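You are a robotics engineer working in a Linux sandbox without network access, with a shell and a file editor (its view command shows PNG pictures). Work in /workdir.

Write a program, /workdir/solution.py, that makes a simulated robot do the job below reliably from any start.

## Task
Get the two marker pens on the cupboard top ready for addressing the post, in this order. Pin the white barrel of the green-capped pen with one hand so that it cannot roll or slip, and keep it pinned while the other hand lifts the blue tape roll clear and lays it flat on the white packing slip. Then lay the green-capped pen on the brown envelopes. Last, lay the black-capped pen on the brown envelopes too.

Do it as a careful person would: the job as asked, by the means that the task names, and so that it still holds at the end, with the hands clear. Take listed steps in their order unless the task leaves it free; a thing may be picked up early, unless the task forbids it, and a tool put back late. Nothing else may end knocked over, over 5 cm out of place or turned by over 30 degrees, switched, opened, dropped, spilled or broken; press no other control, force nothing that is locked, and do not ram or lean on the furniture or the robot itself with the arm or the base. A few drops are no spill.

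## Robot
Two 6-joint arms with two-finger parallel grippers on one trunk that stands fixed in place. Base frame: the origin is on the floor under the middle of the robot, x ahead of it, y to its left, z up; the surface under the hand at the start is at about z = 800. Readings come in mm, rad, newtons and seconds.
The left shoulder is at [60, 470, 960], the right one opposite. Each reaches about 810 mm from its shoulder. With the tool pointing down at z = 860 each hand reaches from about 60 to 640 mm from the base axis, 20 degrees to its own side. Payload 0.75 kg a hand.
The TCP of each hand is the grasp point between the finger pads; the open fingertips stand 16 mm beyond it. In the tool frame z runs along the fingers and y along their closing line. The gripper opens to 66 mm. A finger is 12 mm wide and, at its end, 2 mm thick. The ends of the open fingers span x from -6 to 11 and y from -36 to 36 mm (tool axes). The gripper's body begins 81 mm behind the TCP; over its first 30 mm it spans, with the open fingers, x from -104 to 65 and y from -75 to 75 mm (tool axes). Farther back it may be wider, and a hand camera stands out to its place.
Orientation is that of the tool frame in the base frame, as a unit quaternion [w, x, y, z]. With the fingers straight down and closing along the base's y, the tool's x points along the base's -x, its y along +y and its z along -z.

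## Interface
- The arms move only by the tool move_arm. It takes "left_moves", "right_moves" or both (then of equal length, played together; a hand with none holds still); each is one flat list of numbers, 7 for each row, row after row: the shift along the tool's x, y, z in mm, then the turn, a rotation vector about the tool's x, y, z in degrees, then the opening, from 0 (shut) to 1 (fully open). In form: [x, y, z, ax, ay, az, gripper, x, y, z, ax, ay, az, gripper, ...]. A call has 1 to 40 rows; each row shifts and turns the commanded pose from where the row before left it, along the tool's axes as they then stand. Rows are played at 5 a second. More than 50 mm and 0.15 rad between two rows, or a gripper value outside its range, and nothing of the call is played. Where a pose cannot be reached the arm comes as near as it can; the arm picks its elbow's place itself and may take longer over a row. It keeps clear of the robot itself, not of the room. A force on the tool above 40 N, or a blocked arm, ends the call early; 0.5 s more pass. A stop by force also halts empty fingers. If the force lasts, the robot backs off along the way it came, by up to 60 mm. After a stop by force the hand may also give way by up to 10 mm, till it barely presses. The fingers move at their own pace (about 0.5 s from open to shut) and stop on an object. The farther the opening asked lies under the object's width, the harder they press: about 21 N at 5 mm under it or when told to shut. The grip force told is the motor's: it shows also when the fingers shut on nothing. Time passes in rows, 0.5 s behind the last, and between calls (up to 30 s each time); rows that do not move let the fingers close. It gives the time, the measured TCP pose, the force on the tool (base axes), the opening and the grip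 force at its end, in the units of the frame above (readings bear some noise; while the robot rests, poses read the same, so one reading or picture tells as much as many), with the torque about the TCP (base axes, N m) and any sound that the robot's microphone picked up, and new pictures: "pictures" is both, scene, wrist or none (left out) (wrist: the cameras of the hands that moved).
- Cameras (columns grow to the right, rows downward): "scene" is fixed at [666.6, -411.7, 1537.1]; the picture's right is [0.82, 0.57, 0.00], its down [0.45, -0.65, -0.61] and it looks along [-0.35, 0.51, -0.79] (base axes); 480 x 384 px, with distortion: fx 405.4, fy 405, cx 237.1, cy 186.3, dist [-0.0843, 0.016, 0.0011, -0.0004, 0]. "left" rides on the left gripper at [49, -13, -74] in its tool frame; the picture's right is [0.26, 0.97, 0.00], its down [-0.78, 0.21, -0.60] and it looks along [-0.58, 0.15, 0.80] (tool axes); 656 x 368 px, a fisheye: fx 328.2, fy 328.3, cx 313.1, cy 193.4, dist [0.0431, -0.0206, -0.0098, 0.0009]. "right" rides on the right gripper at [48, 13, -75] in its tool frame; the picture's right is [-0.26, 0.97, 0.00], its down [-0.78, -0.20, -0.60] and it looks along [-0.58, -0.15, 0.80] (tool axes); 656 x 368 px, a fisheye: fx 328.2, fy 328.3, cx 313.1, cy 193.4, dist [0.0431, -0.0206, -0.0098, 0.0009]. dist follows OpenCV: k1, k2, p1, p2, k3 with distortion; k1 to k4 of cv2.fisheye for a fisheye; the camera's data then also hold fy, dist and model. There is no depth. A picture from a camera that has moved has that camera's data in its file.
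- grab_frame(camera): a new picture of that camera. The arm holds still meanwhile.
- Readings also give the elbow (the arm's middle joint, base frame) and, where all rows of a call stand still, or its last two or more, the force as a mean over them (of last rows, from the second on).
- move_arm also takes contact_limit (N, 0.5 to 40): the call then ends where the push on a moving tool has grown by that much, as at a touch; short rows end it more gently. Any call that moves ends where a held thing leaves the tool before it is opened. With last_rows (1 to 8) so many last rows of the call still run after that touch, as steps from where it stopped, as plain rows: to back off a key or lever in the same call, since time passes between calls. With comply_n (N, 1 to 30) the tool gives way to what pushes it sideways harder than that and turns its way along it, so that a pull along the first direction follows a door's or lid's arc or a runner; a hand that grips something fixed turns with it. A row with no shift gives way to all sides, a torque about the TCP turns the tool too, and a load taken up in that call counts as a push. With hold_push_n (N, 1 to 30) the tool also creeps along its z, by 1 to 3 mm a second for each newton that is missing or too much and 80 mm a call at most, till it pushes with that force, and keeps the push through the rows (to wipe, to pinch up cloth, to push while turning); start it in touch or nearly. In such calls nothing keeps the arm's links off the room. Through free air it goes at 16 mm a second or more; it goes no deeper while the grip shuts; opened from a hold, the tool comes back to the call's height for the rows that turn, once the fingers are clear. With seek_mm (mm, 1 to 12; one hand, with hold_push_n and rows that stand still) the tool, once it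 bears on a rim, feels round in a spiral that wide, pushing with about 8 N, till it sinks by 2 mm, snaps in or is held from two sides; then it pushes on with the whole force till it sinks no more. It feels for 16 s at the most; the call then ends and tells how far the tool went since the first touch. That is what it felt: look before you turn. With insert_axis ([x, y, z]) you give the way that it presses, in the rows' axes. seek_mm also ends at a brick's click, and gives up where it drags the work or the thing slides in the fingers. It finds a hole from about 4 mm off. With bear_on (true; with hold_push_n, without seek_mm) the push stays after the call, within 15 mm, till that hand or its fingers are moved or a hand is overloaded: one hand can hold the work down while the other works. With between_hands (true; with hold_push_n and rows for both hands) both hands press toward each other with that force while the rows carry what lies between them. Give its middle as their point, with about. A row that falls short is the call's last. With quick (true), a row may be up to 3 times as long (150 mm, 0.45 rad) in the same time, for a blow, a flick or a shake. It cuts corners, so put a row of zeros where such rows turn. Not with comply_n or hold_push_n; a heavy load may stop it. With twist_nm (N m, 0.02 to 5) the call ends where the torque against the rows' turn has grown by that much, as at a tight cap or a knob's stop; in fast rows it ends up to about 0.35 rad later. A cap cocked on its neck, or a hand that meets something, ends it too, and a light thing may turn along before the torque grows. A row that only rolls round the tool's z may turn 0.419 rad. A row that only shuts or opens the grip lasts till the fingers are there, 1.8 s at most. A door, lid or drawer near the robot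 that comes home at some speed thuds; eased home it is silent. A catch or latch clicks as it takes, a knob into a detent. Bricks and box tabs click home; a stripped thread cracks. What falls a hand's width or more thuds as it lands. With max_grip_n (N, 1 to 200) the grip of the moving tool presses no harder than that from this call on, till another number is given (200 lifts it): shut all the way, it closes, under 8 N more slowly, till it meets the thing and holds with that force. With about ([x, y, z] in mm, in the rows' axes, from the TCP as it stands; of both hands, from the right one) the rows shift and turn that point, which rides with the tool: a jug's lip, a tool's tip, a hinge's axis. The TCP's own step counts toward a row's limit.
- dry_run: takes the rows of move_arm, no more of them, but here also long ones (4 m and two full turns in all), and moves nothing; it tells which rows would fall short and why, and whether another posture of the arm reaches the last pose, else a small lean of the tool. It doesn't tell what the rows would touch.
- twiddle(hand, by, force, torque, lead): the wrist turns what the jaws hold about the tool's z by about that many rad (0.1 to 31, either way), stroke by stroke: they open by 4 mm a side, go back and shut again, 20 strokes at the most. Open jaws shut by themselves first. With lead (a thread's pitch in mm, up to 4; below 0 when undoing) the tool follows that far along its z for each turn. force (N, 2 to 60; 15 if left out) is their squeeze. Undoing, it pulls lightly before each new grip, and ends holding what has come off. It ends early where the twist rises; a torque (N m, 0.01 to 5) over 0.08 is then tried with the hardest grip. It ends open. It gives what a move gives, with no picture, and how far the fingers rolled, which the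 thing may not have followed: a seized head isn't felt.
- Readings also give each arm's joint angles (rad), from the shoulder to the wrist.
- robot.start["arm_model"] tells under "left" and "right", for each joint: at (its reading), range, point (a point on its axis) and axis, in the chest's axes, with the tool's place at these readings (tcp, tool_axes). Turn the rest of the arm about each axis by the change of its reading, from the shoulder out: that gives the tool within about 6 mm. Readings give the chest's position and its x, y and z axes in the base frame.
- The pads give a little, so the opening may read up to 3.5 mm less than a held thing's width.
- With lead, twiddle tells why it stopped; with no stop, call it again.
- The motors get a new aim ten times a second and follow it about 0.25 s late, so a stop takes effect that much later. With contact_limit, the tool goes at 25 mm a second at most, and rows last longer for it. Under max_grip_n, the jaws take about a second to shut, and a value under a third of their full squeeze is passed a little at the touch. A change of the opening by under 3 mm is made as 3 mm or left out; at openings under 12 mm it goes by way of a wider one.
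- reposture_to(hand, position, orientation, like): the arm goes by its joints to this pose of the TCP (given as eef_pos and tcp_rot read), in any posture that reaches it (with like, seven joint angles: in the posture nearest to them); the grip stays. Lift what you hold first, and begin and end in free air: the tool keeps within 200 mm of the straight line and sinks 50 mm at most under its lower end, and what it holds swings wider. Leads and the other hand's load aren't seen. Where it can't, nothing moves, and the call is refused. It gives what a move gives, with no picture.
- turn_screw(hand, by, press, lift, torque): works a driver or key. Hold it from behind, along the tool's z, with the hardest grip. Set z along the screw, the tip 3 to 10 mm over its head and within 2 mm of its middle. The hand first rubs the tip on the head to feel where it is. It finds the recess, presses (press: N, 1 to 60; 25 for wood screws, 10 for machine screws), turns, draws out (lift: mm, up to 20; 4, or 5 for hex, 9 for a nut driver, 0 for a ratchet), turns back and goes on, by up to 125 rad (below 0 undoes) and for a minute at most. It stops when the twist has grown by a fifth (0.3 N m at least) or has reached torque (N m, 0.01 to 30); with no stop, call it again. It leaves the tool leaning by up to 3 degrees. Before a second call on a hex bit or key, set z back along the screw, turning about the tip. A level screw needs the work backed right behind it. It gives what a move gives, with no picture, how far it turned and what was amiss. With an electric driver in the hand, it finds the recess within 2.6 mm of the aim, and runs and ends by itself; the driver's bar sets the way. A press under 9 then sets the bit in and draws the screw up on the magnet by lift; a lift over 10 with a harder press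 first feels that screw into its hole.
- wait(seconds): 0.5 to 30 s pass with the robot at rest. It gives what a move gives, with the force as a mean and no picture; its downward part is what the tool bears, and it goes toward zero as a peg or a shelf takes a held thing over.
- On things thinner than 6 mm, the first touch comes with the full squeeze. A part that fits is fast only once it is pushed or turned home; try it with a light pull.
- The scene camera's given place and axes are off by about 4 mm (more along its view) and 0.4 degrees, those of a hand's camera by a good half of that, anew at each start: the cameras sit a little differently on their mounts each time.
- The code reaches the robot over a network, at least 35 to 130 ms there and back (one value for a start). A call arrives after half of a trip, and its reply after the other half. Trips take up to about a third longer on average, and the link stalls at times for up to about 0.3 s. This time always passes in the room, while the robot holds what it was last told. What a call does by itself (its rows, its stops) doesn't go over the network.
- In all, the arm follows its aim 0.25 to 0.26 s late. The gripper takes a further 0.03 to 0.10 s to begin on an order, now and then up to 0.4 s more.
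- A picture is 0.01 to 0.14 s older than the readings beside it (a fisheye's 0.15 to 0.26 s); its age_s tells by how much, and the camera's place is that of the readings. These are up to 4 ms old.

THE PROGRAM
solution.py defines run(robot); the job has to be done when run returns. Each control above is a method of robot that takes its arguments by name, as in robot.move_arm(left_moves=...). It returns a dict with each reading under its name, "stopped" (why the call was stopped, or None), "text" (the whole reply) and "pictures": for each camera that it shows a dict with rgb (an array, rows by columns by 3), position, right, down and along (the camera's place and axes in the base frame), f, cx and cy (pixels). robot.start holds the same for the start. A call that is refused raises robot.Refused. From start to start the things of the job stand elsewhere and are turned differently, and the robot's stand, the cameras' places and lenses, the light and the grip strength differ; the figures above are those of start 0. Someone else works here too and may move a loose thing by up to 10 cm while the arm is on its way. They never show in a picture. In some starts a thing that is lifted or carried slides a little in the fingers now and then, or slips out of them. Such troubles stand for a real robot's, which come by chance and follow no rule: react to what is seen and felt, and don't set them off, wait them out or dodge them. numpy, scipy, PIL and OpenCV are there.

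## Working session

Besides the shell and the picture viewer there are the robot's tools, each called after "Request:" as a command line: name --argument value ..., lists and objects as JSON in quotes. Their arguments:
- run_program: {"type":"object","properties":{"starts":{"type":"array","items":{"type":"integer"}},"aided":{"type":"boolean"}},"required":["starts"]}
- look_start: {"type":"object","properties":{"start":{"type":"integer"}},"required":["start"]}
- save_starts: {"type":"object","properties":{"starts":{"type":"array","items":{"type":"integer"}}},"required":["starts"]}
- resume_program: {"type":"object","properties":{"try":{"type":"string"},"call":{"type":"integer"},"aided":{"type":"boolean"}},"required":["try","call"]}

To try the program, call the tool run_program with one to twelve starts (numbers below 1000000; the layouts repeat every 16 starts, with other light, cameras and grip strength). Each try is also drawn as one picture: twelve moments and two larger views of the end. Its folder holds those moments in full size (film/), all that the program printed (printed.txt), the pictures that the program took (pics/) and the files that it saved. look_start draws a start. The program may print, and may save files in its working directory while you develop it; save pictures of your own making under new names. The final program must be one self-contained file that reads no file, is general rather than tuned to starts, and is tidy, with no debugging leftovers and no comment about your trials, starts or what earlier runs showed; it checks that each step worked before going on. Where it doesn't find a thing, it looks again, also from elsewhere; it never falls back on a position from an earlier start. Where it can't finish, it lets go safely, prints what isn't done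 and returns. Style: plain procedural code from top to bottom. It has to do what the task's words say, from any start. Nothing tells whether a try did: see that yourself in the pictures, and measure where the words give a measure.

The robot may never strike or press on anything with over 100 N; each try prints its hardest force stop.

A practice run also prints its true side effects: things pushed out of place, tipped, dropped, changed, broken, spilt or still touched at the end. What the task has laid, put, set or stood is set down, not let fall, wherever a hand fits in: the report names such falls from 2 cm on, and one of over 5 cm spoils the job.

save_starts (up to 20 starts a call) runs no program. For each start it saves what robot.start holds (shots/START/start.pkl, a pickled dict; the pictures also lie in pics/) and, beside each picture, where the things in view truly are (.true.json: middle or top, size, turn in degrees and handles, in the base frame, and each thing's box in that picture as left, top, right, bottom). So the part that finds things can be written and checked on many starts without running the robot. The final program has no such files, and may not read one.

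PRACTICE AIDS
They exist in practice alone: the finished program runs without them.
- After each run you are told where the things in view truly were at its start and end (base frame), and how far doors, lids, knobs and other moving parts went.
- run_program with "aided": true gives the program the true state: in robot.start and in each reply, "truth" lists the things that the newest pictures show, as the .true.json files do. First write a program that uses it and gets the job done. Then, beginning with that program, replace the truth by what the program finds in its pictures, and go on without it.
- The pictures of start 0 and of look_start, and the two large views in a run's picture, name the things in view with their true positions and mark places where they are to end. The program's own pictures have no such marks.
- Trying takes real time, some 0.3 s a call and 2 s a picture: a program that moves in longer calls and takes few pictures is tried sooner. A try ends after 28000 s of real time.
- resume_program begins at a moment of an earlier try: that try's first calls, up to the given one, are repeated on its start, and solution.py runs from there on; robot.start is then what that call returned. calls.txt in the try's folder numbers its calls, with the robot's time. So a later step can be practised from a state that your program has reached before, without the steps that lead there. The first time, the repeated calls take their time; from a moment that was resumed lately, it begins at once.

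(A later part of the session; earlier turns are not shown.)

```bash
cd /workdir; sed -n 1,480p dev/sol.py
```

```text
"""Pins the green-capped pen, lays the tape roll on the packing slip, then lays both pens on the envelopes.

Lengths are in mm and angles in rad, in the base frame. A tool pose is a point p and a matrix R of its axes.
The scene camera tells roughly where a thing is. A hand's camera guides the last stretch, since it shares the
errors of the hand's readings, and heights are found by touch.
"""
import itertools
from types import SimpleNamespace

import cv2
import numpy as np
from scipy.optimize import minimize
from scipy.spatial.transform import Rotation

STEPS = ('pin the green-capped pen', 'lay the tape roll on the packing slip',
         'lay the green-capped pen on the envelopes', 'lay the black-capped pen on the envelopes')
UP = np.array([0., 0., 1.])

# The cupboard top and the things. A pen's own x runs from its plug to its cap.
TOP = 800.
WORKSPACE = np.array([[300., -460.], [800., 600.]])
PENS = ('green', 'black')
LABEL = {'green': 'green-capped pen', 'black': 'black-capped pen', 'tape': 'tape roll',
         'slip': 'packing slip', 'envelopes': 'bundle of envelopes'}
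PEN_HALF, PEN_RADIUS, CAP_FROM, PLUG_TO = 67.5, 9., 19., -60.
TAPE_OUTER, TAPE_BLUE, TAPE_INNER = 56., 41., 38.
PROPPED = 10.  # how much higher the tape's middle is while it leans on the pen
HEIGHT = {'green': 18., 'black': 18., 'tape': 25., 'slip': 0., 'envelopes': 14.}
OUTLINE = {'green': (58.5, 0., 9.), 'black': (58.5, 0., 9.), 'tape': (0., 0., TAPE_OUTER),
           'slip': (52.5, 74., 0.), 'envelopes': (112., 57., 0.)}  # half length, half width, rounding

# Seeing.
CELL = 2.  # of the top views
LIFTS = (-8., 4., 16.)  # heights at which a thing is sought in a hand's pictures, as the hand's own is uncertain
SAME = 35.  # two cameras' sightings of a thing differ by less than this unless it has moved
SURE = {'green': 0.66, 'black': 0.64, 'tape': 0.5, 'slip': 0.42, 'envelopes': 0.5}  # least score of a find

# The robot.
SHOULDER = {'left': np.array([60., 470., 960.]), 'right': np.array([60., -470., 960.])}
OTHER = {'left': 'right', 'right': 'left'}
UPPER_ARM, FOREARM, WRIST_TO_TCP = 306., 300., 200.
EASY_REACH, FULL_REACH = 587., 596.  # from shoulder to wrist
TIPS = np.array([2.5, 0., 16.])  # between the fingertips, in the tool frame
SIGHT = {'left': np.array([-0.45, 0.13, 0.88]), 'right': np.array([-0.45, -0.13, 0.88])}  # from camera to tips
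OPEN, AROUND, NARROW = 66., 46., 32.
HAND = np.array([[[-4, 23, 0], [9, 27, 16]], [[-4, -27, 0], [9, -23, 16]],  # the fingertips, as boxes in the tool frame
                 [[-12, -40, -81], [16, 40, -15]], [[-30, -75, -111], [30, 75, -81]],  # the fingers and their rail
                 [[-35, -35, -230], [35, 35, -81]], [[30, -30, -115], [68, 30, -68]],  # the wrist and the camera
                 [[-115, -32, -150], [-35, 32, -85]]], float)  # the housing opposite the camera
HAND_POINTS = np.array([point for low, high in HAND for point in itertools.product(*np.linspace(low, high, 3).T)])

# Handling.
BITE = 6.5  # how far the fingertips reach below the middle of what they grip
GAP = 4.5  # between the fingertips and what a gripped pen lies on
NEAR, CARRY, TRAVEL = 30., 46., 160.
ATTEMPTS = 10


class Unfinished(Exception):
    """A step cannot be done; the message says why."""


# ---------------------------------------------------------------- geometry

def turn(axis, angle=1.):
    return cv2.Rodrigues(np.asarray(axis, float) * angle)[0]


def level(angle):
    return np.array([np.cos(angle), np.sin(angle), 0.])


def bearing(vector):
    return np.arctan2(vector[1], vector[0])


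def wrap(angle):
    return (angle + np.pi) % (2 * np.pi) - np.pi


def apart(a, b):
    return np.hypot(a[0] - b[0], a[1] - b[1])


def place(centre, yaw=0., **more):
    return SimpleNamespace(**{'centre': np.array(centre, float), 'yaw': yaw, 'lean': np.eye(3), 'afar': False, 'roll': 0., **more})


def outside(name, thing, points):
    """How far points lie outside a thing's outline, seen from above (negative inside)."""
    length, width, rounding = OUTLINE[name]
    beyond = abs((points - thing.centre) @ turn(UP, thing.yaw))[..., :2] - (length, width)
    return np.linalg.norm(np.maximum(beyond, 0), axis=-1) + np.minimum(beyond.max(-1), 0) - rounding


def pen_axis(pen):
    return pen.centre + np.outer(np.linspace(-PEN_HALF, PEN_HALF, 9), level(pen.yaw))


def change(name, before, after):
    """How far a thing has shifted and turned between two sightings, as a length."""
    period = 2 * np.pi if name in PENS else np.pi
    turned = abs((after.yaw - before.yaw + period / 2) % period - period / 2)
    return apart(before.centre, after.centre) + (0 if name in ('tape', 'slip') else PEN_HALF * turned)


# ---------------------------------------------------------------- pictures

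def project(picture, points):
    """The pixels at which points appear."""
    axes = np.array([picture['right'], picture['down'], picture['along']])
    x, y, z = np.moveaxis((points - picture['position']) @ axes.T, -1, 0)
    k = picture['dist']
    off_axis = np.hypot(x, y) + 1e-9
    angle = np.arctan2(off_axis, z)
    if picture['model'] == 'fisheye':
        angle = np.minimum(angle, 1.3)
        radius = angle * np.polyval([k[3], k[2], k[1], k[0], 1], angle ** 2)
    else:
        slope = np.tan(np.minimum(angle, 0.9))
        radius = slope * np.polyval([k[4], k[1], k[0], 1], slope ** 2)
    return np.stack([picture['cx'] + picture['f'] * radius * x / off_axis,
                     picture['cy'] + picture['fy'] * radius * y / off_axis], -1).astype(np.float32)


def soft(value, width):
    return np.clip(value / width, -1, 1).astype(np.float32)


def disc(radius):
    return cv2.getStructuringElement(cv2.MORPH_ELLIPSE, (2 * radius + 1, 2 * radius + 1))


def patches(mask, least_area, margin):
    """The large connected patches of a mask, widened by a margin."""
    _, labels, stats, _ = cv2.connectedComponentsWithStats(mask.astype(np.uint8))
    large = mask & (stats[labels, cv2.CC_STAT_AREA] > least_area)
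    return cv2.dilate(large.astype(np.uint8), disc(margin)) > 0


def colours(picture, name):
    """Maps from -1 to 1 of the colours in a picture, and 'clear': 0 where something may hide the named thing."""
    rgb = cv2.GaussianBlur(picture['rgb'].astype(np.float32), (0, 0), 0.6) + 4
    light = rgb.mean(2)
    grey = rgb.min(2) > 0.7 * rgb.max(2)
    rgb /= np.median(rgb[grey & (light > np.percentile(light[grey], 70))], axis=0)
    light = rgb.mean(2)
    r, g, b = np.moveaxis(np.log(rgb), -1, 0)
    tint = np.ptp([r, g, b], axis=0)
    maps = {'green': soft(np.minimum(g - r, g - b) - 0.11, 0.07),
            'blue': soft(np.minimum(b - r - 0.28, b - g - 0.12), 0.1),
            'brown': soft(np.minimum.reduce([r - b - 0.27, 0.85 - r + b, 2 * (r - g) - 0.1]), 0.1),
            'black': np.minimum(soft(0.46 - light, 0.14), soft(0.22 - tint, 0.06)),
            'white': np.minimum(soft(light - 0.46, 0.14), soft(0.15 - tint, 0.06)),
            'tone': np.log(light)}
    scale = min(2.3, picture['f'] / abs(picture['position'][2] - TOP))
    dark = cv2.morphologyEx((maps['black'] > 0.3).astype(np.uint8), cv2.MORPH_OPEN, disc(1)) > 0
    hidden = patches(dark, 2200 * scale ** 2, 2)
    if name != 'tape':
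        hidden |= patches(maps['blue'] > 0, 600 * scale ** 2, int(4 * scale) + 1)
    maps['clear'] = (~hidden).astype(np.float32)
    return maps


def pattern(name, u, v):
    """What a thing looks like from above: (colour, weight, region) in its own coordinates u and v."""
    def box(u0, u1, v0, v1):
        return (u0 <= u) & (u <= u1) & (v0 <= v) & (v <= v1)

    def band(inner, outer):
        beyond = np.maximum(abs(u) - OUTLINE[name][0], abs(v) - OUTLINE[name][1])
        return (inner <= beyond) & (beyond <= outer)

    if name == 'tape':
        r = np.hypot(u, v)
        return [('blue', 0.6, (r > TAPE_BLUE + 2) & (r < TAPE_OUTER - 2)),
                ('blue', -0.25, (r > 25) & (r < TAPE_INNER)), ('blue', -0.15, (r > 66) & (r < 85))]
    if name == 'envelopes':
        return [('brown', 0.25, band(-60, -10)), ('brown', 0.4, band(-10, 0)), ('brown', -0.35, band(0, 12))]
    if name == 'slip':
        heading = box(-43, 43, 58, 66) | box(-43, 43, 41, 47)
        return [('tone', 0.35, band(-6, 0)), ('tone', -0.4, band(0, 7)), ('tone', -0.25, heading)]
    return [(name, 0.4, box(CAP_FROM + 1, PEN_HALF - 1, -7, 7)), (name, 0.2, box(-PEN_HALF, PLUG_TO, -6, 6)),
            ('white', 0.15, box(PLUG_TO + 4, CAP_FROM - 6, -6, 6)),
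            (name, -0.25, box(-85, 85, -22, 22) & ~box(-74, 74, -13, 13))]


def top_view(picture, maps, name, points):
    """The colour maps laid on a level grid of points; 0 wherever they tell nothing about the named thing."""
    pixels = project(picture, points)
    view = {key: cv2.remap(value, pixels, None, cv2.INTER_LINEAR) for key, value in maps.items()}
    clear = view['clear']
    if name == 'green':
        green = cv2.morphologyEx((view['green'] > 0).astype(np.uint8), cv2.MORPH_CLOSE, disc(3)) > 0
        clear = clear * ~patches(green, 2600 / CELL ** 2, 2)
    if name == 'slip':
        clear = clear * (view['white'] > 0)
        around = cv2.GaussianBlur(view['tone'] * clear, (0, 0), 4) / (cv2.GaussianBlur(clear, (0, 0), 4) + 1e-3)
        view['tone'] = soft(view['tone'] - around, 0.025)
    return {key: value * clear for key, value in view.items()}


def search(picture, name, near=None, radius=170., lifts=(0.,), yaws=None):
    """The best match of a thing's pattern in a picture, with its score (1 at most).

    It is sought within a radius of a point or else anywhere, raised off the top by each of the lifts.
    """
    maps = colours(picture, name)
    half = 126. if name == 'envelopes' else 96.
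    low, high = WORKSPACE if near is None else (near[:2] - radius, near[:2] + radius)
    x, y = np.meshgrid(*[np.arange(a - half, b + half, CELL) for a, b in zip(low, high)], indexing='ij')
    allowed = (x > WORKSPACE[0, 0]) & (x < WORKSPACE[1, 0]) & (y > WORKSPACE[0, 1]) & (y < WORKSPACE[1, 1])
    if near is not None:
        allowed &= np.hypot(x - near[0], y - near[1]) < radius
    face = TOP + (PEN_RADIUS if name in PENS else HEIGHT[name])
    views = [top_view(picture, maps, name, np.dstack([x, y, np.full_like(x, face + lift)])) for lift in lifts]
    dx, dy = np.meshgrid(*[np.arange(-half, half + 1, CELL)] * 2, indexing='ij')
    if yaws is None:
        yaws = np.radians(np.arange(0, {'tape': 1, 'envelopes': 180}.get(name, 360), 4))
    best = place(UP, score=-1.)
    for yaw in yaws:
        kernels = {}
        c, s = np.cos(yaw), np.sin(yaw)
        for colour, weight, region in pattern(name, c * dx + s * dy, c * dy - s * dx):
            kernels[colour] = kernels.get(colour, 0) + np.float32(weight * region / region.sum())
        for lift, view in zip(lifts, views):
            score = sum(cv2.filter2D(view[colour], -1, kernel) for colour, kernel in kernels.items())
            score[~allowed] = -1
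            at = np.unravel_index(score.argmax(), score.shape)
            if score[at] > best.score:
                best = place([x[at], y[at], TOP + lift + HEIGHT[name] / 2], yaw, score=float(score[at]))
    return best


def solids(name):
    """The convex parts of a pen or the tape as points in its own frame, each with the weight of its colour."""
    around = np.linspace(0, 2 * np.pi, 36, endpoint=False)

    def rod(radius, *ends):
        return np.array([[radius * np.cos(a), radius * np.sin(a), end] for end in ends for a in around])

    if name == 'tape':
        half = HEIGHT[name] / 2
        return [(1, rod(TAPE_OUTER, -half, half)), (0, rod(TAPE_BLUE, half))]
    return [(1, rod(PEN_RADIUS - 0.5, CAP_FROM, PEN_HALF)[:, ::-1]),
            (0, rod(PEN_RADIUS - 1, PLUG_TO, CAP_FROM)[:, ::-1]),
            (2, rod(PEN_RADIUS - 1, -PEN_HALF, PLUG_TO)[:, ::-1])]


def fit(picture, name, guess):
    """Shifts and turns a pen or the tape till it covers its colour in a close picture.

    The result's 'agreement' runs up to 1 when all that shows of it has the right colour.
    """
    maps = colours(picture, name)
    colour = maps['blue' if name == 'tape' else name] * maps['clear']
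    sight = guess.centre - picture['position']
    distance = np.linalg.norm(sight)
    area = (4000 if name == 'tape' else 1100) * (picture['f'] / distance) ** 2
    parts = solids(name)

    def moved(q):
        centre = guess.centre + 4 * np.array([q[0], q[1], 0]) + 8 * q[2] * sight / distance
        if name == 'tape':
            return place(centre, lean=turn([q[3], q[4], 0], 0.08))
        return place(centre, guess.yaw + 0.05 * q[3])

    def drawn(thing):
        axes = thing.lean @ turn(UP, thing.yaw)
        placed = [(weight, thing.centre + points @ axes.T) for weight, points in parts]
        canvas = np.zeros(colour.shape, np.float32)
        for weight, points in sorted(placed, key=lambda part: -np.linalg.norm(part[1].mean(0) - picture['position'])):
            outline = np.round(16 * cv2.convexHull(project(picture, points))).astype(np.int32)
            cv2.fillConvexPoly(canvas, outline, weight, shift=4)
        return canvas

    def misfit(q):
        return 0.003 * q @ q - np.vdot(drawn(moved(q)), colour) / area

    q = np.zeros(5)
    for size in (1.5, 0.5):
        options = {'initial_simplex': q + size * np.eye(6, 5), 'xatol': 0.05, 'fatol': 1e-3, 'maxfev': 300}
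        q = minimize(misfit, q, method='Nelder-Mead', options=options).x
    thing = moved(q)
    canvas = drawn(thing)
    thing.agreement = np.vdot(canvas, colour) / (np.vdot(canvas, maps['clear']) + 0.05 * area)
    return thing


# ---------------------------------------------------------------- the arms

def tool_axes(heading, pitch=0., roll=0.):
    """Fingers down with the camera's side toward the heading; a positive pitch leans the wrist away from it."""
    return turn(UP, heading) @ turn([1, 0, 0], roll) @ turn([0, 1, 0], -pitch) * [1, -1, -1]


def posture(hand, p, R):
    """The arm at a tool pose: its stretch and azimuth, and the wrist's swivel, bend and twist."""
    arm = p - WRIST_TO_TCP * R[:, 2] - SHOULDER[hand]
    stretch, azimuth = np.linalg.norm(arm), bearing(arm)
    droop = np.arccos(min(1., (stretch ** 2 + FOREARM ** 2 - UPPER_ARM ** 2) / (2 * stretch * FOREARM)))
    rise = np.arcsin(arm[2] / stretch) - droop
    forearm = level(azimuth) * np.cos(rise) + UP * np.sin(rise)
    hinge = np.cross(forearm, R[:, 2])
    return SimpleNamespace(stretch=stretch, azimuth=azimuth, bend=np.arccos(np.clip(forearm @ R[:, 2], -1, 1)),
                           swivel=np.arctan2(hinge[2] / np.cos(rise), hinge @ level(azimuth + np.pi / 2)),
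                           twist=np.arctan2(hinge @ R[:, 0], hinge @ R[:, 1]))


def tool_angles(hand, p, R):
    """Heading, pitch and roll, the heading counted so that turning between two of them stays in the wrist's range."""
    heading, roll, pitch = Rotation.from_matrix(R * [1, -1, -1]).as_euler('ZXY')
    arm = posture(hand, p, R)
    about = arm.azimuth - arm.twist + np.pi
    return np.array([about + wrap(heading - about), -pitch, roll])


def within_reach(hand, p, R):
    """The point p, drawn in toward the shoulder as far as the arm needs."""
    arm = p - WRIST_TO_TCP * R[:, 2] - SHOULDER[hand]
    excess = np.hypot(arm[0], arm[1]) - np.sqrt(FULL_REACH ** 2 - arm[2] ** 2)
    return p - max(0., excess) * level(bearing(arm))


def pose(bot, hand):
    w, x, y, z = bot.last[hand + '_tcp_rot']
    return np.array(bot.last[hand + '_eef_pos'], float), Rotation.from_quat([x, y, z, w]).as_matrix()


def holding(bot, hand):
    return bot.opening[hand] == 0 and 9 < bot.last[hand + '_width'] < 24


def play(bot, hand, rows, **options):
    """Plays rows of six numbers with the hand's present opening; False if they were stopped."""
    for first in range(0, len(rows), 40):
        moves = [float(value) for row in rows[first:first + 40] for value in (*row, bot.opening[hand] / OPEN)]
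        bot.last = bot.robot.move_arm(**{hand + '_moves': moves}, **options)
        if bot.last['stopped']:
            return False
    return True


def grip(bot, hand, opening):
    bot.opening[hand] = opening
    play(bot, hand, np.zeros((4, 6)))


def glide(bot, hand, p, R, step=25.):
    """One move from where the tool is read to a pose; the soft joints leave it somewhat short."""
    p0, R0 = here, axes = pose(bot, hand)
    angles0, angles1 = tool_angles(hand, p0, R0), tool_angles(hand, p, R)
    count = 1 + int(max(np.linalg.norm(p - p0) / step, abs(angles1 - angles0).sum() / 0.11))
    rows = []
    for share in np.arange(1, count + 1) / count:
        next_axes = tool_axes(*(angles0 + share * (angles1 - angles0)))
        shift = within_reach(hand, p0 + share * (p - p0), next_axes) - here
        shift *= min(1., 48 / (np.linalg.norm(shift) + 1e-9))
        rows.append([*axes.T @ shift, *Rotation.from_matrix(axes.T @ next_axes).as_rotvec(degrees=True)])
        here, axes = here + shift, next_axes
    return play(bot, hand, rows)


def go(bot, hand, p, R, tolerance=5., step=25.):
    """Glides to a pose till the readings are there."""
    p = within_reach(hand, p, R)
    for _ in range(4):
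        glide(bot, hand, p, R, step)
        if np.linalg.norm(pose(bot, hand)[0] - p) < tolerance:
            break
    if np.linalg.norm(pose(bot, hand)[0] - p) > tolerance + 30:
        raise Unfinished(f'the {hand} arm is blocked')


def creep(bot, hand, p, R):
    """Goes straight up or down to a pose in short steps, keeping to the line; False if something is in the way."""
    sense = np.sign(p[2] - pose(bot, hand)[0][2])
    for _ in range(30):
        here = pose(bot, hand)[0]
        way = sense * (p[2] - here[2])
        if way < (1 if sense < 0 else 4):
            return True
        shift = (p - here) * [1, 1, 0] + sense * min(10., 0.6 * way + 1) * UP
        if sense < 0 and way < 10:
            # Drawing in reverses the shoulder, whose friction then lets the tool sag.
            outward = level(posture(hand, here, R).azimuth)
            shift -= min(0., shift @ outward + 0.7) * outward
        if not glide(bot, hand, here + shift, R, 6.) or (sense < 0 and bot.last[hand + '_contact_force'][2] > 18):
            return False
    return False


def press_down(bot, hand, force, **options):
    """Lets the tool sink till it bears on something with a light force, and tells its height there."""
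    for _ in range(4):
        before, R = pose(bot, hand)
        play(bot, hand, np.zeros((20, 6)), hold_push_n=force, insert_axis=(R.T @ -UP).tolist(), **options)
        if before[2] - pose(bot, hand)[0][2] < 1:
            break
    return pose(bot, hand)[0][2]


def on_free_side(bot, hand, point, distance):
    """The point, shifted if need be to the hand's own side of the pinning hand, by that distance at least."""
    if bot.pinning != OTHER[hand]:
        return point
    side = np.array([0., np.sign(SHOULDER[hand][1]), 0.])
    return point + side * max(0., distance - side @ (point - pose(bot, bot.pinning)[0]))


def travel(bot, hand, p, R):
    """Takes the empty hand to a pose. On a long way it draws back and turns upright, high over the near edge."""
    bot.opening[hand] = OPEN
    here, axes = pose(bot, hand)
    if here[2] < TOP + 80:
        go(bot, hand, here + (TOP + 95 - here[2]) * UP, axes, 15., 15.)
    angles = tool_angles(hand, here, axes), tool_angles(hand, p, R)
    if apart(here, p) > 150 or abs(angles[1][0] - angles[0][0]) > 0.5:
        for point, (heading, _, _) in zip((here, p), angles):
            high = np.array([min(point[0], 420.), point[1], max(point[2], TOP + TRAVEL)])
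            go(bot, hand, on_free_side(bot, hand, high, 160.), tool_axes(heading), 35., 35.)
    go(bot, hand, p, R, 8.)


def park(bot, hand):
    spot = np.array([230., 200. * np.sign(SHOULDER[hand][1]), 1020.])
    if np.linalg.norm(pose(bot, hand)[0] - spot) > 30:
        travel(bot, hand, spot, tool_axes(np.pi))


# ---------------------------------------------------------------- finding things

def snap(bot, camera):
    return bot.robot.grab_frame(camera=camera)['pictures'][camera]


def on_envelopes(bot, point):
    return 'envelopes' in bot.known and outside('envelopes', bot.known['envelopes'], point) < 0


def note(bot, name, thing):
    """Keeps a sighting. Its height follows from what the thing rests on, which is surer than a picture's depth."""
    if name != 'tape':
        raised = name in PENS and on_envelopes(bot, thing.centre)
        thing.centre[2] = TOP + HEIGHT[name] / 2 + raised * HEIGHT['envelopes']
    elif not thing.afar:
        thing.centre[2] = TOP + HEIGHT[name] / 2 + TAPE_OUTER * np.hypot(*thing.lean[:2, 2])
    if name == 'envelopes':
        for pen in PENS:
            if pen in bot.known and on_envelopes(bot, bot.known[pen].centre):
                bot.known[pen].centre += thing.centre - bot.known[name].centre
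    bot.known[name] = thing


def sighting(bot, picture, name, near, radius=170., ease=0.):
    """The thing as a picture shows it, or None. A match close to where it is expected needs less of a score."""
    afar = picture['model'] != 'fisheye'
    lifts = LIFTS if not afar else (PROPPED if name == 'tape' and not bot.pinning else 0.,)
    found = search(picture, name, near, radius, lifts)
    if near is not None:
        ease += 0.15 * max(0., 1 - apart(found.centre, near) / 80)
    if found.score < SURE[name] - ease:
        return None
    if afar:
        return place(found.centre + bot.offset, found.yaw, afar=True, score=found.score)
    return found if name in ('slip', 'envelopes') else fit(picture, name, found)


def spot_in(bot, picture, name, near, radius=170., ease=0.):
    """Searches a picture and keeps what it finds; False if that is nothing."""
    found = sighting(bot, picture, name, near, radius, ease)
    if found:
        note(bot, name, found)
    return bool(found)


def calibrate(bot, seen, felt):
    """Corrects the scene camera's sightings, past and future, halfway toward where a hand has had the same thing."""
    if seen.afar and apart(seen.centre, felt.centre) < SAME:
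        correction = (felt.centre - seen.centre) * [0.5, 0.5, 0]
```

```bash
cd /workdir; sed -n 480,1000p dev/sol.py
```

```text
        correction = (felt.centre - seen.centre) * [0.5, 0.5, 0]
        bot.offset += correction
        for thing in bot.known.values():
            thing.centre += correction * thing.afar


def find(bot, name, near=None, radius=220., ease=0.):
    """Finds a thing anew: with the scene camera, else from above with the free hands, nearest places first."""
    hands = [hand for hand in OTHER if hand != bot.pinning]
    for hand in hands:
        park(bot, hand)
    found, doubted = sighting(bot, snap(bot, 'scene'), name, near, radius, ease), bot.known.get(name)
    if found and not (doubted and change(name, doubted, found) < 25):
        note(bot, name, found)
        return
    points = [np.array([x, y, TOP]) for x in (440., 610.) for y in np.arange(-300., 451., 125.)]
    points = sorted(points + ([] if near is None else [near]),
                    key=lambda point: apart(point, [600., 0.] if near is None else near))
    for number, point in enumerate(points):
        hand = min(hands, key=lambda side: apart(point, SHOULDER[side]))
        if apart(point, on_free_side(bot, hand, point, 110.)) > 0:
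            continue
        if OTHER[hand] in hands:
            park(bot, OTHER[hand])
        R = tool_axes(bearing(SHOULDER[hand] - point), -np.clip((point[0] - 400) / 550, 0, 0.45))
        travel(bot, hand, point - R @ (200 * SIGHT[hand] + [35., 0., 0.]), R)
        for camera in (hand, 'scene'):
            wide = near is None or number > 3
            if spot_in(bot, snap(bot, camera), name, None if wide else near, radius, -0.06 * wide):
                return
    raise Unfinished(f'the {LABEL[name]} is not to be found')


def hover(hand, centre, R, distance=100.):
    """Where the tool has to be for its camera to see a point between the open fingers."""
    p = centre - R @ (TIPS + distance * SIGHT[hand])
    return p + max(0., TOP + 85 - p[2]) * UP


def view(bot, hand, name, R):
    """Looks at a thing from close by with the tool turned as given. Gives the picture, or None if it is not there."""
    centre = bot.known[name].centre
    p = hover(hand, centre + 25 * R[:, 0], R, 120.) if name == 'envelopes' else hover(hand, centre, R)
    travel(bot, hand, p, R)
    picture = snap(bot, hand)
    if spot_in(bot, picture, name, centre):
        return picture
    find(bot, name, centre)
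    return None


def confirm(bot, hand, name):
    """Corrects the place of a pen or the tape from just above it, where only part of it shows."""
    expected = bot.known[name]
    picture = snap(bot, hand)
    lift = expected.centre[2] - TOP - HEIGHT[name] / 2
    guess = search(picture, name, expected.centre, 22., lift + np.array([-10., 0., 10.]), [expected.yaw])
    found = fit(picture, name, guess)
    if found.agreement < 0.4 or change(name, expected, found) > 28:
        return False
    note(bot, name, found)
    return True


def has_moved(bot, name):
    """Looks with the scene camera whether the slip or the envelopes, which may be partly hidden, lie elsewhere now."""
    expected, picture = bot.known[name], snap(bot, 'scene')
    unmoved = search(picture, name, expected.centre - bot.offset, 12. if expected.afar else 28.,
                     yaws=expected.yaw + np.radians([-8, -4, 0, 4, 8]))
    found = sighting(bot, picture, name, expected.centre, 130., 0.1)
    if found and found.score > unmoved.score + 0.12:
        note(bot, name, found)
        return True
    return False


# ---------------------------------------------------------------- planning

def tool_pose(thing, hold, skew=0., roll=0.):
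    """The tool's pose for gripping a thing.

    A hold says how far from its centre the thing is gripped, how the tool is turned to it and the tool's pitch.
    The skew turns the gripped point round the tape; a pen gripped askew swivels into line.
    """
    R = tool_axes(thing.yaw + skew + hold.turn, hold.pitch, roll)
    tips = R @ TIPS
    height = -BITE - tips[2] + 5.5 * abs(R[2, 0]) + 12 * abs(R[2, 1])
    shift = height * UP - (tips - R[:, 2] * (tips[2] + height) / R[2, 2]) * [1, 1, 0]
    point = hold.offset * level(thing.yaw + (0 if hold.swivels else skew))
    return thing.centre + thing.lean @ (point + shift), thing.lean @ R


def holds(name):
    """The ways to hold a pen or the tape, each with a cost."""
    if name == 'tape':
        return [(abs(pitch) / 8, SimpleNamespace(offset=(TAPE_OUTER + TAPE_INNER) / 2, turn=side,
                                                 pitch=np.radians(pitch), swivels=False))
                for side in (np.pi / 2, -np.pi / 2) for pitch in range(-30, 31, 10)]
    return [(abs(pitch - 8) / 25 + max(0, abs(pitch) - 28) / 8 + abs(offset) / 20,
             SimpleNamespace(offset=offset, turn=side, pitch=np.radians(pitch), swivels=True))
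            for side in (0., np.pi) for pitch in (-46, -39, -30, -20, -10, 0, 10, 20, 29, 36)
            for offset in (0., -15., 15., -30., 30., -45., 45., -55., 55.)]


def slants(name):
    """The skews and rolls with which a pen or the tape may be gripped, each with a cost."""
    if name == 'tape':
        return [(0., (np.radians(skew), 0.)) for skew in range(0, 360, 15)]
    return [((skew / 16) ** 2 + (roll / 7) ** 2, (np.radians(skew), np.radians(roll)))
            for skew in range(-40, 41, 10) for roll in range(-12, 13, 6)]


def hand_gap(points, p, R):
    """How near points come to a hand at the given pose."""
    local = ((points - p) @ R)[:, None]
    return np.linalg.norm(np.maximum(np.maximum(HAND[:, 0] - local, local - HAND[:, 1]), 0), axis=2).min()


def awkwardness(bot, hand, name, thing, p, R):
    """The cost of a tool pose at a thing, infinite out of reach.

    It rises near the arm's limits, near other things and the pinning hand, and near a pose that has just failed.
    """
    arm = posture(hand, p + 20 * UP, R)
    if arm.stretch > EASY_REACH or abs(arm.twist) > 2.75 or arm.bend < 0.4 or abs(arm.swivel) > 1.45:
        return np.inf
    points = p + HAND_POINTS @ R.T
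    overhang = points[:, 0].max() - max(590., p[0] + 40)  # toward whatever stands at the back of the top
    cost = max(0., arm.stretch - 550) / 30 + 2 * max(0., abs(arm.twist) - 2.3) + max(0., overhang) / 12
    low = points[points[:, 2] < TOP + 55]
    for other, neighbour in bot.known.items():
        top = neighbour.centre[2] + HEIGHT[other] / 2 + PROPPED * (other == 'tape')
        if other != name and top > thing.centre[2] - 4:
            room = np.maximum(outside(other, neighbour, low), low[:, 2] - top).min(initial=np.inf)
            cost += max(0., (5 if other in PENS else 14) - room) / 3
    for centre, axes in bot.failed_grips:
        if apart(centre, thing.centre) < SAME:
            cost += 3 * max(0., np.trace(axes.T @ R) - 2)
    if bot.pinning:
        poses = np.vstack([points, points + CARRY * UP, points + hover(hand, thing.centre, R) - p])
        cost += max(0., 45 - hand_gap(poses, *pose(bot, bot.pinning))) ** 2 / 100
    return cost


def cheapest(options, extra_cost):
    """Of (cost, option) pairs, the one with the least sum of its cost and its extra cost."""
    best = (np.inf, None)
    for cost, option in sorted(options, key=lambda pair: pair[0]):
        if cost >= best[0]:
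            break
        best = min(best, (cost + extra_cost(option), option), key=lambda pair: pair[0])
    return best


def best_pick(bot, hand, name, hold):
    thing = bot.known[name]
    return cheapest(slants(name), lambda slant: awkwardness(bot, hand, name, thing, *tool_pose(thing, hold, *slant)))


def best_lay(bot, hand, name, hold, spots, start):
    """The best of the spots for laying a thing that is held so, coming from the tool pose start."""
    heading = tool_angles(hand, *start)[0]

    def lay_cost(spot):
        p, R = tool_pose(spot, hold, 0., spot.roll)
        cost = awkwardness(bot, hand, name, spot, p, R)
        return cost if cost == np.inf else cost + 0.6 * abs(tool_angles(hand, p, R)[0] - heading)

    return cheapest(spots, lay_cost)


def plan_move(bot, hand, name, spots):
    """The best way for a hand to take a thing to one of the spots, with its cost."""
    def planned(hold):
        cost, slant = best_pick(bot, hand, name, hold)
        if slant is None:
            return np.inf, None
        lay_cost, spot = best_lay(bot, hand, name, hold, spots, tool_pose(bot.known[name], hold, *slant))
        return cost + lay_cost, SimpleNamespace(hand=hand, hold=hold, slant=slant, spot=spot)

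    cost, hold = cheapest(holds(name), lambda option: planned(option)[0])
    return cost, hold and planned(hold)[1]


def spots_on_slip(bot):
    """The slip's middle, or if need be a little nearer to the free arm, with the tape turned any way."""
    centre = bot.known['slip'].centre + HEIGHT['tape'] / 2 * UP
    inward = level(bearing(SHOULDER[OTHER[bot.pinning]] - centre))
    return [(shift / 3, place(centre + shift * inward, np.radians(yaw)))
            for shift in (0., 8., 16.) for yaw in range(0, 360, 15)]


def spots_on_envelopes(bot, name):
    """Places for a pen that are well inside the envelopes' edges and leave room for the other pen.

    The first pen goes to the far side by preference, so that the second need not be carried over it.
    """
    envelopes = bot.known['envelopes']
    other = next(pen for pen in PENS if pen != name)
    taken = other in bot.known and on_envelopes(bot, bot.known[other].centre)
    near_side = (bot.first_place - envelopes.centre) @ level(envelopes.yaw + np.pi / 2)
    spots = []
    for u, v, skew, flip in itertools.product((0, -15, 15, -28, 28), (-36, -30, -24, -18, -10, 10, 18, 24, 30, 36),
                                              range(-16, 17, 8), (0, 180)):
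        centre = envelopes.centre + turn(UP, envelopes.yaw) @ [u, v, HEIGHT['envelopes'] / 2 + PEN_RADIUS]
        spot = place(centre, envelopes.yaw + np.radians(skew + flip))
        margin = -outside('envelopes', envelopes, pen_axis(spot)).max()
        room = outside(other, bot.known[other], pen_axis(spot)).min() if taken else abs(v) + 17
        if margin > 12 and room > 22:
            cost = max(0, 37 - margin) ** 2 / 70 + max(0, 32 - room) / 3 + abs(u) / 25
            cost += not taken and v * near_side > 0
            spots += [(cost + 40 * roll ** 2, place(centre, spot.yaw, roll=roll)) for roll in (0., -0.2, 0.2)]
    return spots


def spots_between(bot, name, hand):
    """Free places near where the green-capped pen first lay, from which the given hand can take a pen easily."""
    plain = [(cost, hold) for cost, hold in holds(name) if hold.offset == 0 and abs(hold.pitch) < 0.55]
    spots = []
    for dx, dy, yaw in itertools.product((0, 35, 70, 105), range(-140, 141, 35), range(0, 360, 20)):
        spot = place(bot.first_place + [dx, dy, 0], np.radians(yaw))
        if all(outside(other, thing, pen_axis(spot)).min() > 30 for other, thing in bot.known.items() if other != name):
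            cost, _ = cheapest(plain, lambda hold: awkwardness(bot, hand, name, spot, *tool_pose(spot, hold)))
            spots.append((cost, spot))
    return spots


def plan_relay(bot, hand, name, direct_cost):
    """A move that brings a pen nearer to the hand that is to lay it on the envelopes, if that is worth it."""
    spots = spots_between(bot, name, hand)
    cost, relay = min((plan_move(bot, side, name, spots) for side in OTHER), key=lambda pair: pair[0])
    if relay is None:
        return None
    then = SimpleNamespace(known={**bot.known, name: relay.spot}, pinning=None, failed_grips=[])
    cost += plan_move(then, hand, name, spots_on_envelopes(bot, name))[0]
    return relay if cost + 1.5 < direct_cost else None


# ---------------------------------------------------------------- handling

def let_go(bot, hand):
    """Eases the push, opens the fingers a little and draws them up and away."""
    p, R = pose(bot, hand)
    glide(bot, hand, p + 6 * UP, R)
    grip(bot, hand, NARROW)
    creep(bot, hand, p + NEAR * UP, R)


def opening_for(bot, name, plan, p):
    """How wide the fingers come down on a thing: wider if askew, narrower where they might land on its neighbour."""
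    if name == 'tape':
        return AROUND
    rests_on = on_envelopes(bot, p) and outside('envelopes', bot.known['envelopes'], p) < -25
    crowded = any(outside(other, bot.known[other], p) < 33 for other in (*PENS, 'envelopes')
                  if other != name and not (other == 'envelopes' and rests_on))
    return (NARROW if crowded else AROUND) + 25 * abs(np.sin(plan.slant[0]))


def take(bot, name, plan):
    """Comes down on a thing and shuts the fingers on it; False if that failed or the thing lies otherwise."""
    hand, expected = plan.hand, bot.known[name]
    _, R = tool_pose(expected, plan.hold, *plan.slant)
    bot.failed_grips.append((expected.centre, R))
    if view(bot, hand, name, R) is None:
        return False
    p, R = tool_pose(bot.known[name], plan.hold, *plan.slant)
    if change(name, expected, bot.known[name]) > 30 or posture(hand, p, R).stretch > FULL_REACH:
        return False
    go(bot, hand, p + (NEAR + 20) * UP, R, 12., 15.)
    creep(bot, hand, p + NEAR * UP, R)
    if not confirm(bot, hand, name):
        view(bot, hand, name, R)
        return False
    p, R = tool_pose(bot.known[name], plan.hold, *plan.slant)
    bot.opening[hand] = opening_for(bot, name, plan, p)
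    creep(bot, hand, p + (NEAR - 12) * UP, R)
    if name in PENS:
        floor = press_down(bot, hand, 2)
        if floor > p[2] + 13:
            return False
        p[2] = floor + GAP
        creep(bot, hand, p + 16 * UP, R)
    creep(bot, hand, p, R)
    if pose(bot, hand)[0][2] < p[2] + 5:
        grip(bot, hand, 0)
    if holding(bot, hand):
        bot.failed_grips.clear()
        return True
    let_go(bot, hand)
    return False


def carry(bot, hand, p, R):
    """Carries a thing level to a pose, turning it in mid-way; False if it has slipped out."""
    start, axes = pose(bot, hand)
    for share, turned in ((0.2, axes), (0.7, R), (1., R), (1., R)):
        aim = start + share * (p - start)
        aim[2] = max(p[2], pose(bot, hand)[0][2])
        glide(bot, hand, aim, turned, 15.)
        if not holding(bot, hand):
            return False
    if apart(pose(bot, hand)[0], p) > 40:
        raise Unfinished(f'the {hand} arm is blocked')
    return True


def bring(bot, name, plan, spots, watched=None):
    """Lifts a gripped thing, carries it to the best of the spots() and sets it down by touch; False if it slipped out.

    The spots are chosen anew if the watched thing has moved. With none in reach, it goes back to where it lay.
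    """
    hand, taken_from = plan.hand, bot.known[name]
    p, R = pose(bot, hand)
    height = p[2] + CARRY - (taken_from.centre[2] - TOP - HEIGHT[name] / 2) * (name in PENS)
    creep(bot, hand, np.array([p[0], p[1], height]), R)
    for looks_left in (2, 1, 0):
        _, spot = best_lay(bot, hand, name, plan.hold, spots(), pose(bot, hand))
        p, R = tool_pose(spot, plan.hold, 0., spot.roll) if spot else tool_pose(taken_from, plan.hold, *plan.slant)
        held = holding(bot, hand) and carry(bot, hand, np.array([p[0], p[1], height]), R)
        if not (held and watched and looks_left and has_moved(bot, watched)):
            break
    if held:
        creep(bot, hand, p + 14 * UP, R)
    if not holding(bot, hand):
        print(f'The {LABEL[name]} slipped out of the fingers.')
        del bot.known[name]
        find(bot, name, pose(bot, hand)[0] * [1, 1, 0] + TOP * UP)
        return False
    press_down(bot, hand, 2)
    let_go(bot, hand)
    spot = spot or taken_from
    note(bot, name, place(spot.centre, 0. if name == 'tape' else spot.yaw))
    return True


# ---------------------------------------------------------------- the job

def nearer_hand(bot, name):
    return min(OTHER, key=lambda hand: apart(bot.known[name].centre, SHOULDER[hand]))


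def survey(bot):
    for name in ('tape', 'envelopes', 'slip', 'black'):
        find(bot, name)
    find(bot, 'green', bot.known['tape'].centre, 110., ease=0.2)


def pin_green_pen(bot):
    """Grips the bare part of the barrel and presses it on the top, the wrist leaning away from the tape."""
    hand = OTHER[nearer_hand(bot, 'slip')]
    options = [(abs(pitch - 20) / 20 + abs(offset + 36) / 8,
                SimpleNamespace(offset=offset, turn=0., pitch=np.radians(pitch), swivels=True))
               for pitch in range(5, 36, 5) for offset in (-44., -36., -28., -20.)]
    for _ in range(ATTEMPTS):
        pen = bot.known['green']
        _, hold = cheapest(options, lambda option: awkwardness(bot, hand, 'green', pen, *tool_pose(pen, option)))
        if hold is None:
            find(bot, 'green', pen.centre)
            continue
        park(bot, OTHER[hand])
        if take(bot, 'green', SimpleNamespace(hand=hand, hold=hold, slant=(0., 0.))):
            press_down(bot, hand, 5, bear_on=True)
            if holding(bot, hand):
                bot.pinning, bot.first_place = hand, bot.known['green'].centre.copy()
                return
            let_go(bot, hand)
    raise Unfinished('the barrel could not be gripped')


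def tape_miss(bot, hand):
    """How far the tape just laid is from the slip's middle; infinite unless it lies flat."""
    laid = bot.known['tape']
    view(bot, hand, 'tape', pose(bot, hand)[1])
    tape = bot.known['tape']
    park(bot, hand)
    has_moved(bot, 'slip')
    seen = bot.known['slip'].afar and sighting(bot, snap(bot, 'scene'), 'tape', tape.centre)
    miss = apart((seen or tape).centre, bot.known['slip'].centre)
    if seen and apart(tape.centre, laid.centre) < 20:
        calibrate(bot, seen, laid)
    return miss if tape.lean[2, 2] > np.cos(0.17) else np.inf


def lay_tape(bot):
    hand, first_seen, tolerance = OTHER[bot.pinning], bot.known['tape'], 20.
    for _ in range(ATTEMPTS):
        _, plan = plan_move(bot, hand, 'tape', spots_on_slip(bot))
        if plan is None:
            for name in ('tape', 'slip'):
                find(bot, name, bot.known[name].centre)
            continue
        if not take(bot, 'tape', plan):
            continue
        if not holding(bot, bot.pinning):
            raise Unfinished('the green-capped pen has come loose')
        if not bot.offset.any():
            calibrate(bot, first_seen, bot.known['tape'])
        if bring(bot, 'tape', plan, lambda: spots_on_slip(bot), 'slip'):
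            if tape_miss(bot, hand) < tolerance:
                return
            tolerance = 32.  # still well on the slip, and better than handling it yet again
    raise Unfinished('the tape roll could not be reached or set down flat in the middle of the slip')


def unpin(bot):
    let_go(bot, bot.pinning)
    bot.pinning = None


def measure_envelopes(bot):
    """Places the envelopes halfway between where the scene camera and a hand's camera see them."""
    hand = nearer_hand(bot, 'envelopes')
    for side in OTHER:
        park(bot, side)
    has_moved(bot, 'envelopes')
    seen = bot.known['envelopes']
    if view(bot, hand, 'envelopes', tool_axes(np.pi)) and apart(seen.centre, bot.known['envelopes'].centre) < SAME:
        felt, bot.known['envelopes'] = bot.known['envelopes'], seen
        calibrate(bot, seen, felt)


def rests_on_envelopes(bot, name):
    """Whether a pen lies well inside the envelopes' edges and not across the other pen."""
    pen, other = bot.known[name], next(pen for pen in PENS if pen != name)
    beyond = outside('envelopes', bot.known['envelopes'], pen_axis(pen))
    return beyond.max() < 8 and beyond[4] < -15 and outside(other, bot.known[other], pen_axis(pen)).min() > 2


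def check_envelopes(bot, hand, just_laid):
    """Looks where the envelopes lie now, and the pens that should be on them."""
    laid = place(bot.known[just_laid].centre, bot.known[just_laid].yaw)
    pens = [name for name in PENS if name == just_laid or on_envelopes(bot, bot.known[name].centre)]
    heading, pitch, _ = tool_angles(hand, *pose(bot, hand))
    picture = view(bot, hand, 'envelopes', tool_axes(heading, max(pitch, 0.)))
    missing = [name for name in pens if not (picture and spot_in(bot, picture, name, bot.known[name].centre, 120.))]
    for name in missing:
        find(bot, name, bot.known[name].centre)
    # All in one picture is off by the same amount, and the line on which the pen was laid tells most of it.
    across = level(laid.yaw + np.pi / 2)
    error = (laid.centre - bot.known[just_laid].centre) @ across
    if not missing and abs(error) < 20:
        for name in (*pens, 'envelopes'):
            bot.known[name].centre += 0.7 * error * across


def lay_pen(bot, name):
    """Lays a pen on the envelopes, by way of a place on the top if no hand can well do it in one go."""
    watched = 'envelopes'
    for _ in range(ATTEMPTS):
        hand = nearer_hand(bot, 'envelopes')
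        cost, plan = plan_move(bot, hand, name, spots_on_envelopes(bot, name))
        relay = plan_relay(bot, hand, name, cost) if cost > 6 else None
        if relay:
            park(bot, OTHER[relay.hand])
            if take(bot, name, relay):
                bring(bot, name, relay, lambda: [(0., relay.spot)])
            continue
        if plan is None:
            find(bot, name, bot.known[name].centre)
            continue
        park(bot, OTHER[hand])
        if take(bot, name, plan) and bring(bot, name, plan, lambda: spots_on_envelopes(bot, name), watched):
            check_envelopes(bot, hand, name)
            if rests_on_envelopes(bot, name):
                return
            watched = None
    raise Unfinished(f'the {LABEL[name]} could not be reached or set down on the envelopes')


def withdraw(bot):
    """Sets down whatever a hand still holds and takes both hands away."""
    for hand in sorted(OTHER, key=lambda side: side == bot.pinning):
        try:
            if holding(bot, hand):
                press_down(bot, hand, 2)
                let_go(bot, hand)
            park(bot, hand)
        except (Unfinished, bot.robot.Refused) as trouble:
            print(f'The {hand} hand could not be taken away: {trouble}')


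def run(robot):
    bot = SimpleNamespace(robot=robot, last=robot.start, opening={'left': OPEN, 'right': OPEN},
                          known={}, offset=np.zeros(3), pinning=None, first_place=None, failed_grips=[])
    to_do = STEPS
    try:
        survey(bot)
        pin_green_pen(bot)
        to_do = STEPS[1:]
        lay_tape(bot)
        unpin(bot)
        to_do = STEPS[2:]
        measure_envelopes(bot)
        for _ in range(3):
            lay_pen(bot, 'green')
            to_do = STEPS[3:]
            lay_pen(bot, 'black')
            if rests_on_envelopes(bot, 'green'):
                to_do = ()
                break
            print('The green-capped pen no longer lies well on the envelopes.')
            to_do = STEPS[2:]
    except (Unfinished, robot.Refused) as trouble:
        print(f'Stopped: {trouble}.')
    withdraw(bot)
    print('Not done: ' + '; '.join(to_do) + '.' if to_do else 'All done.')
```

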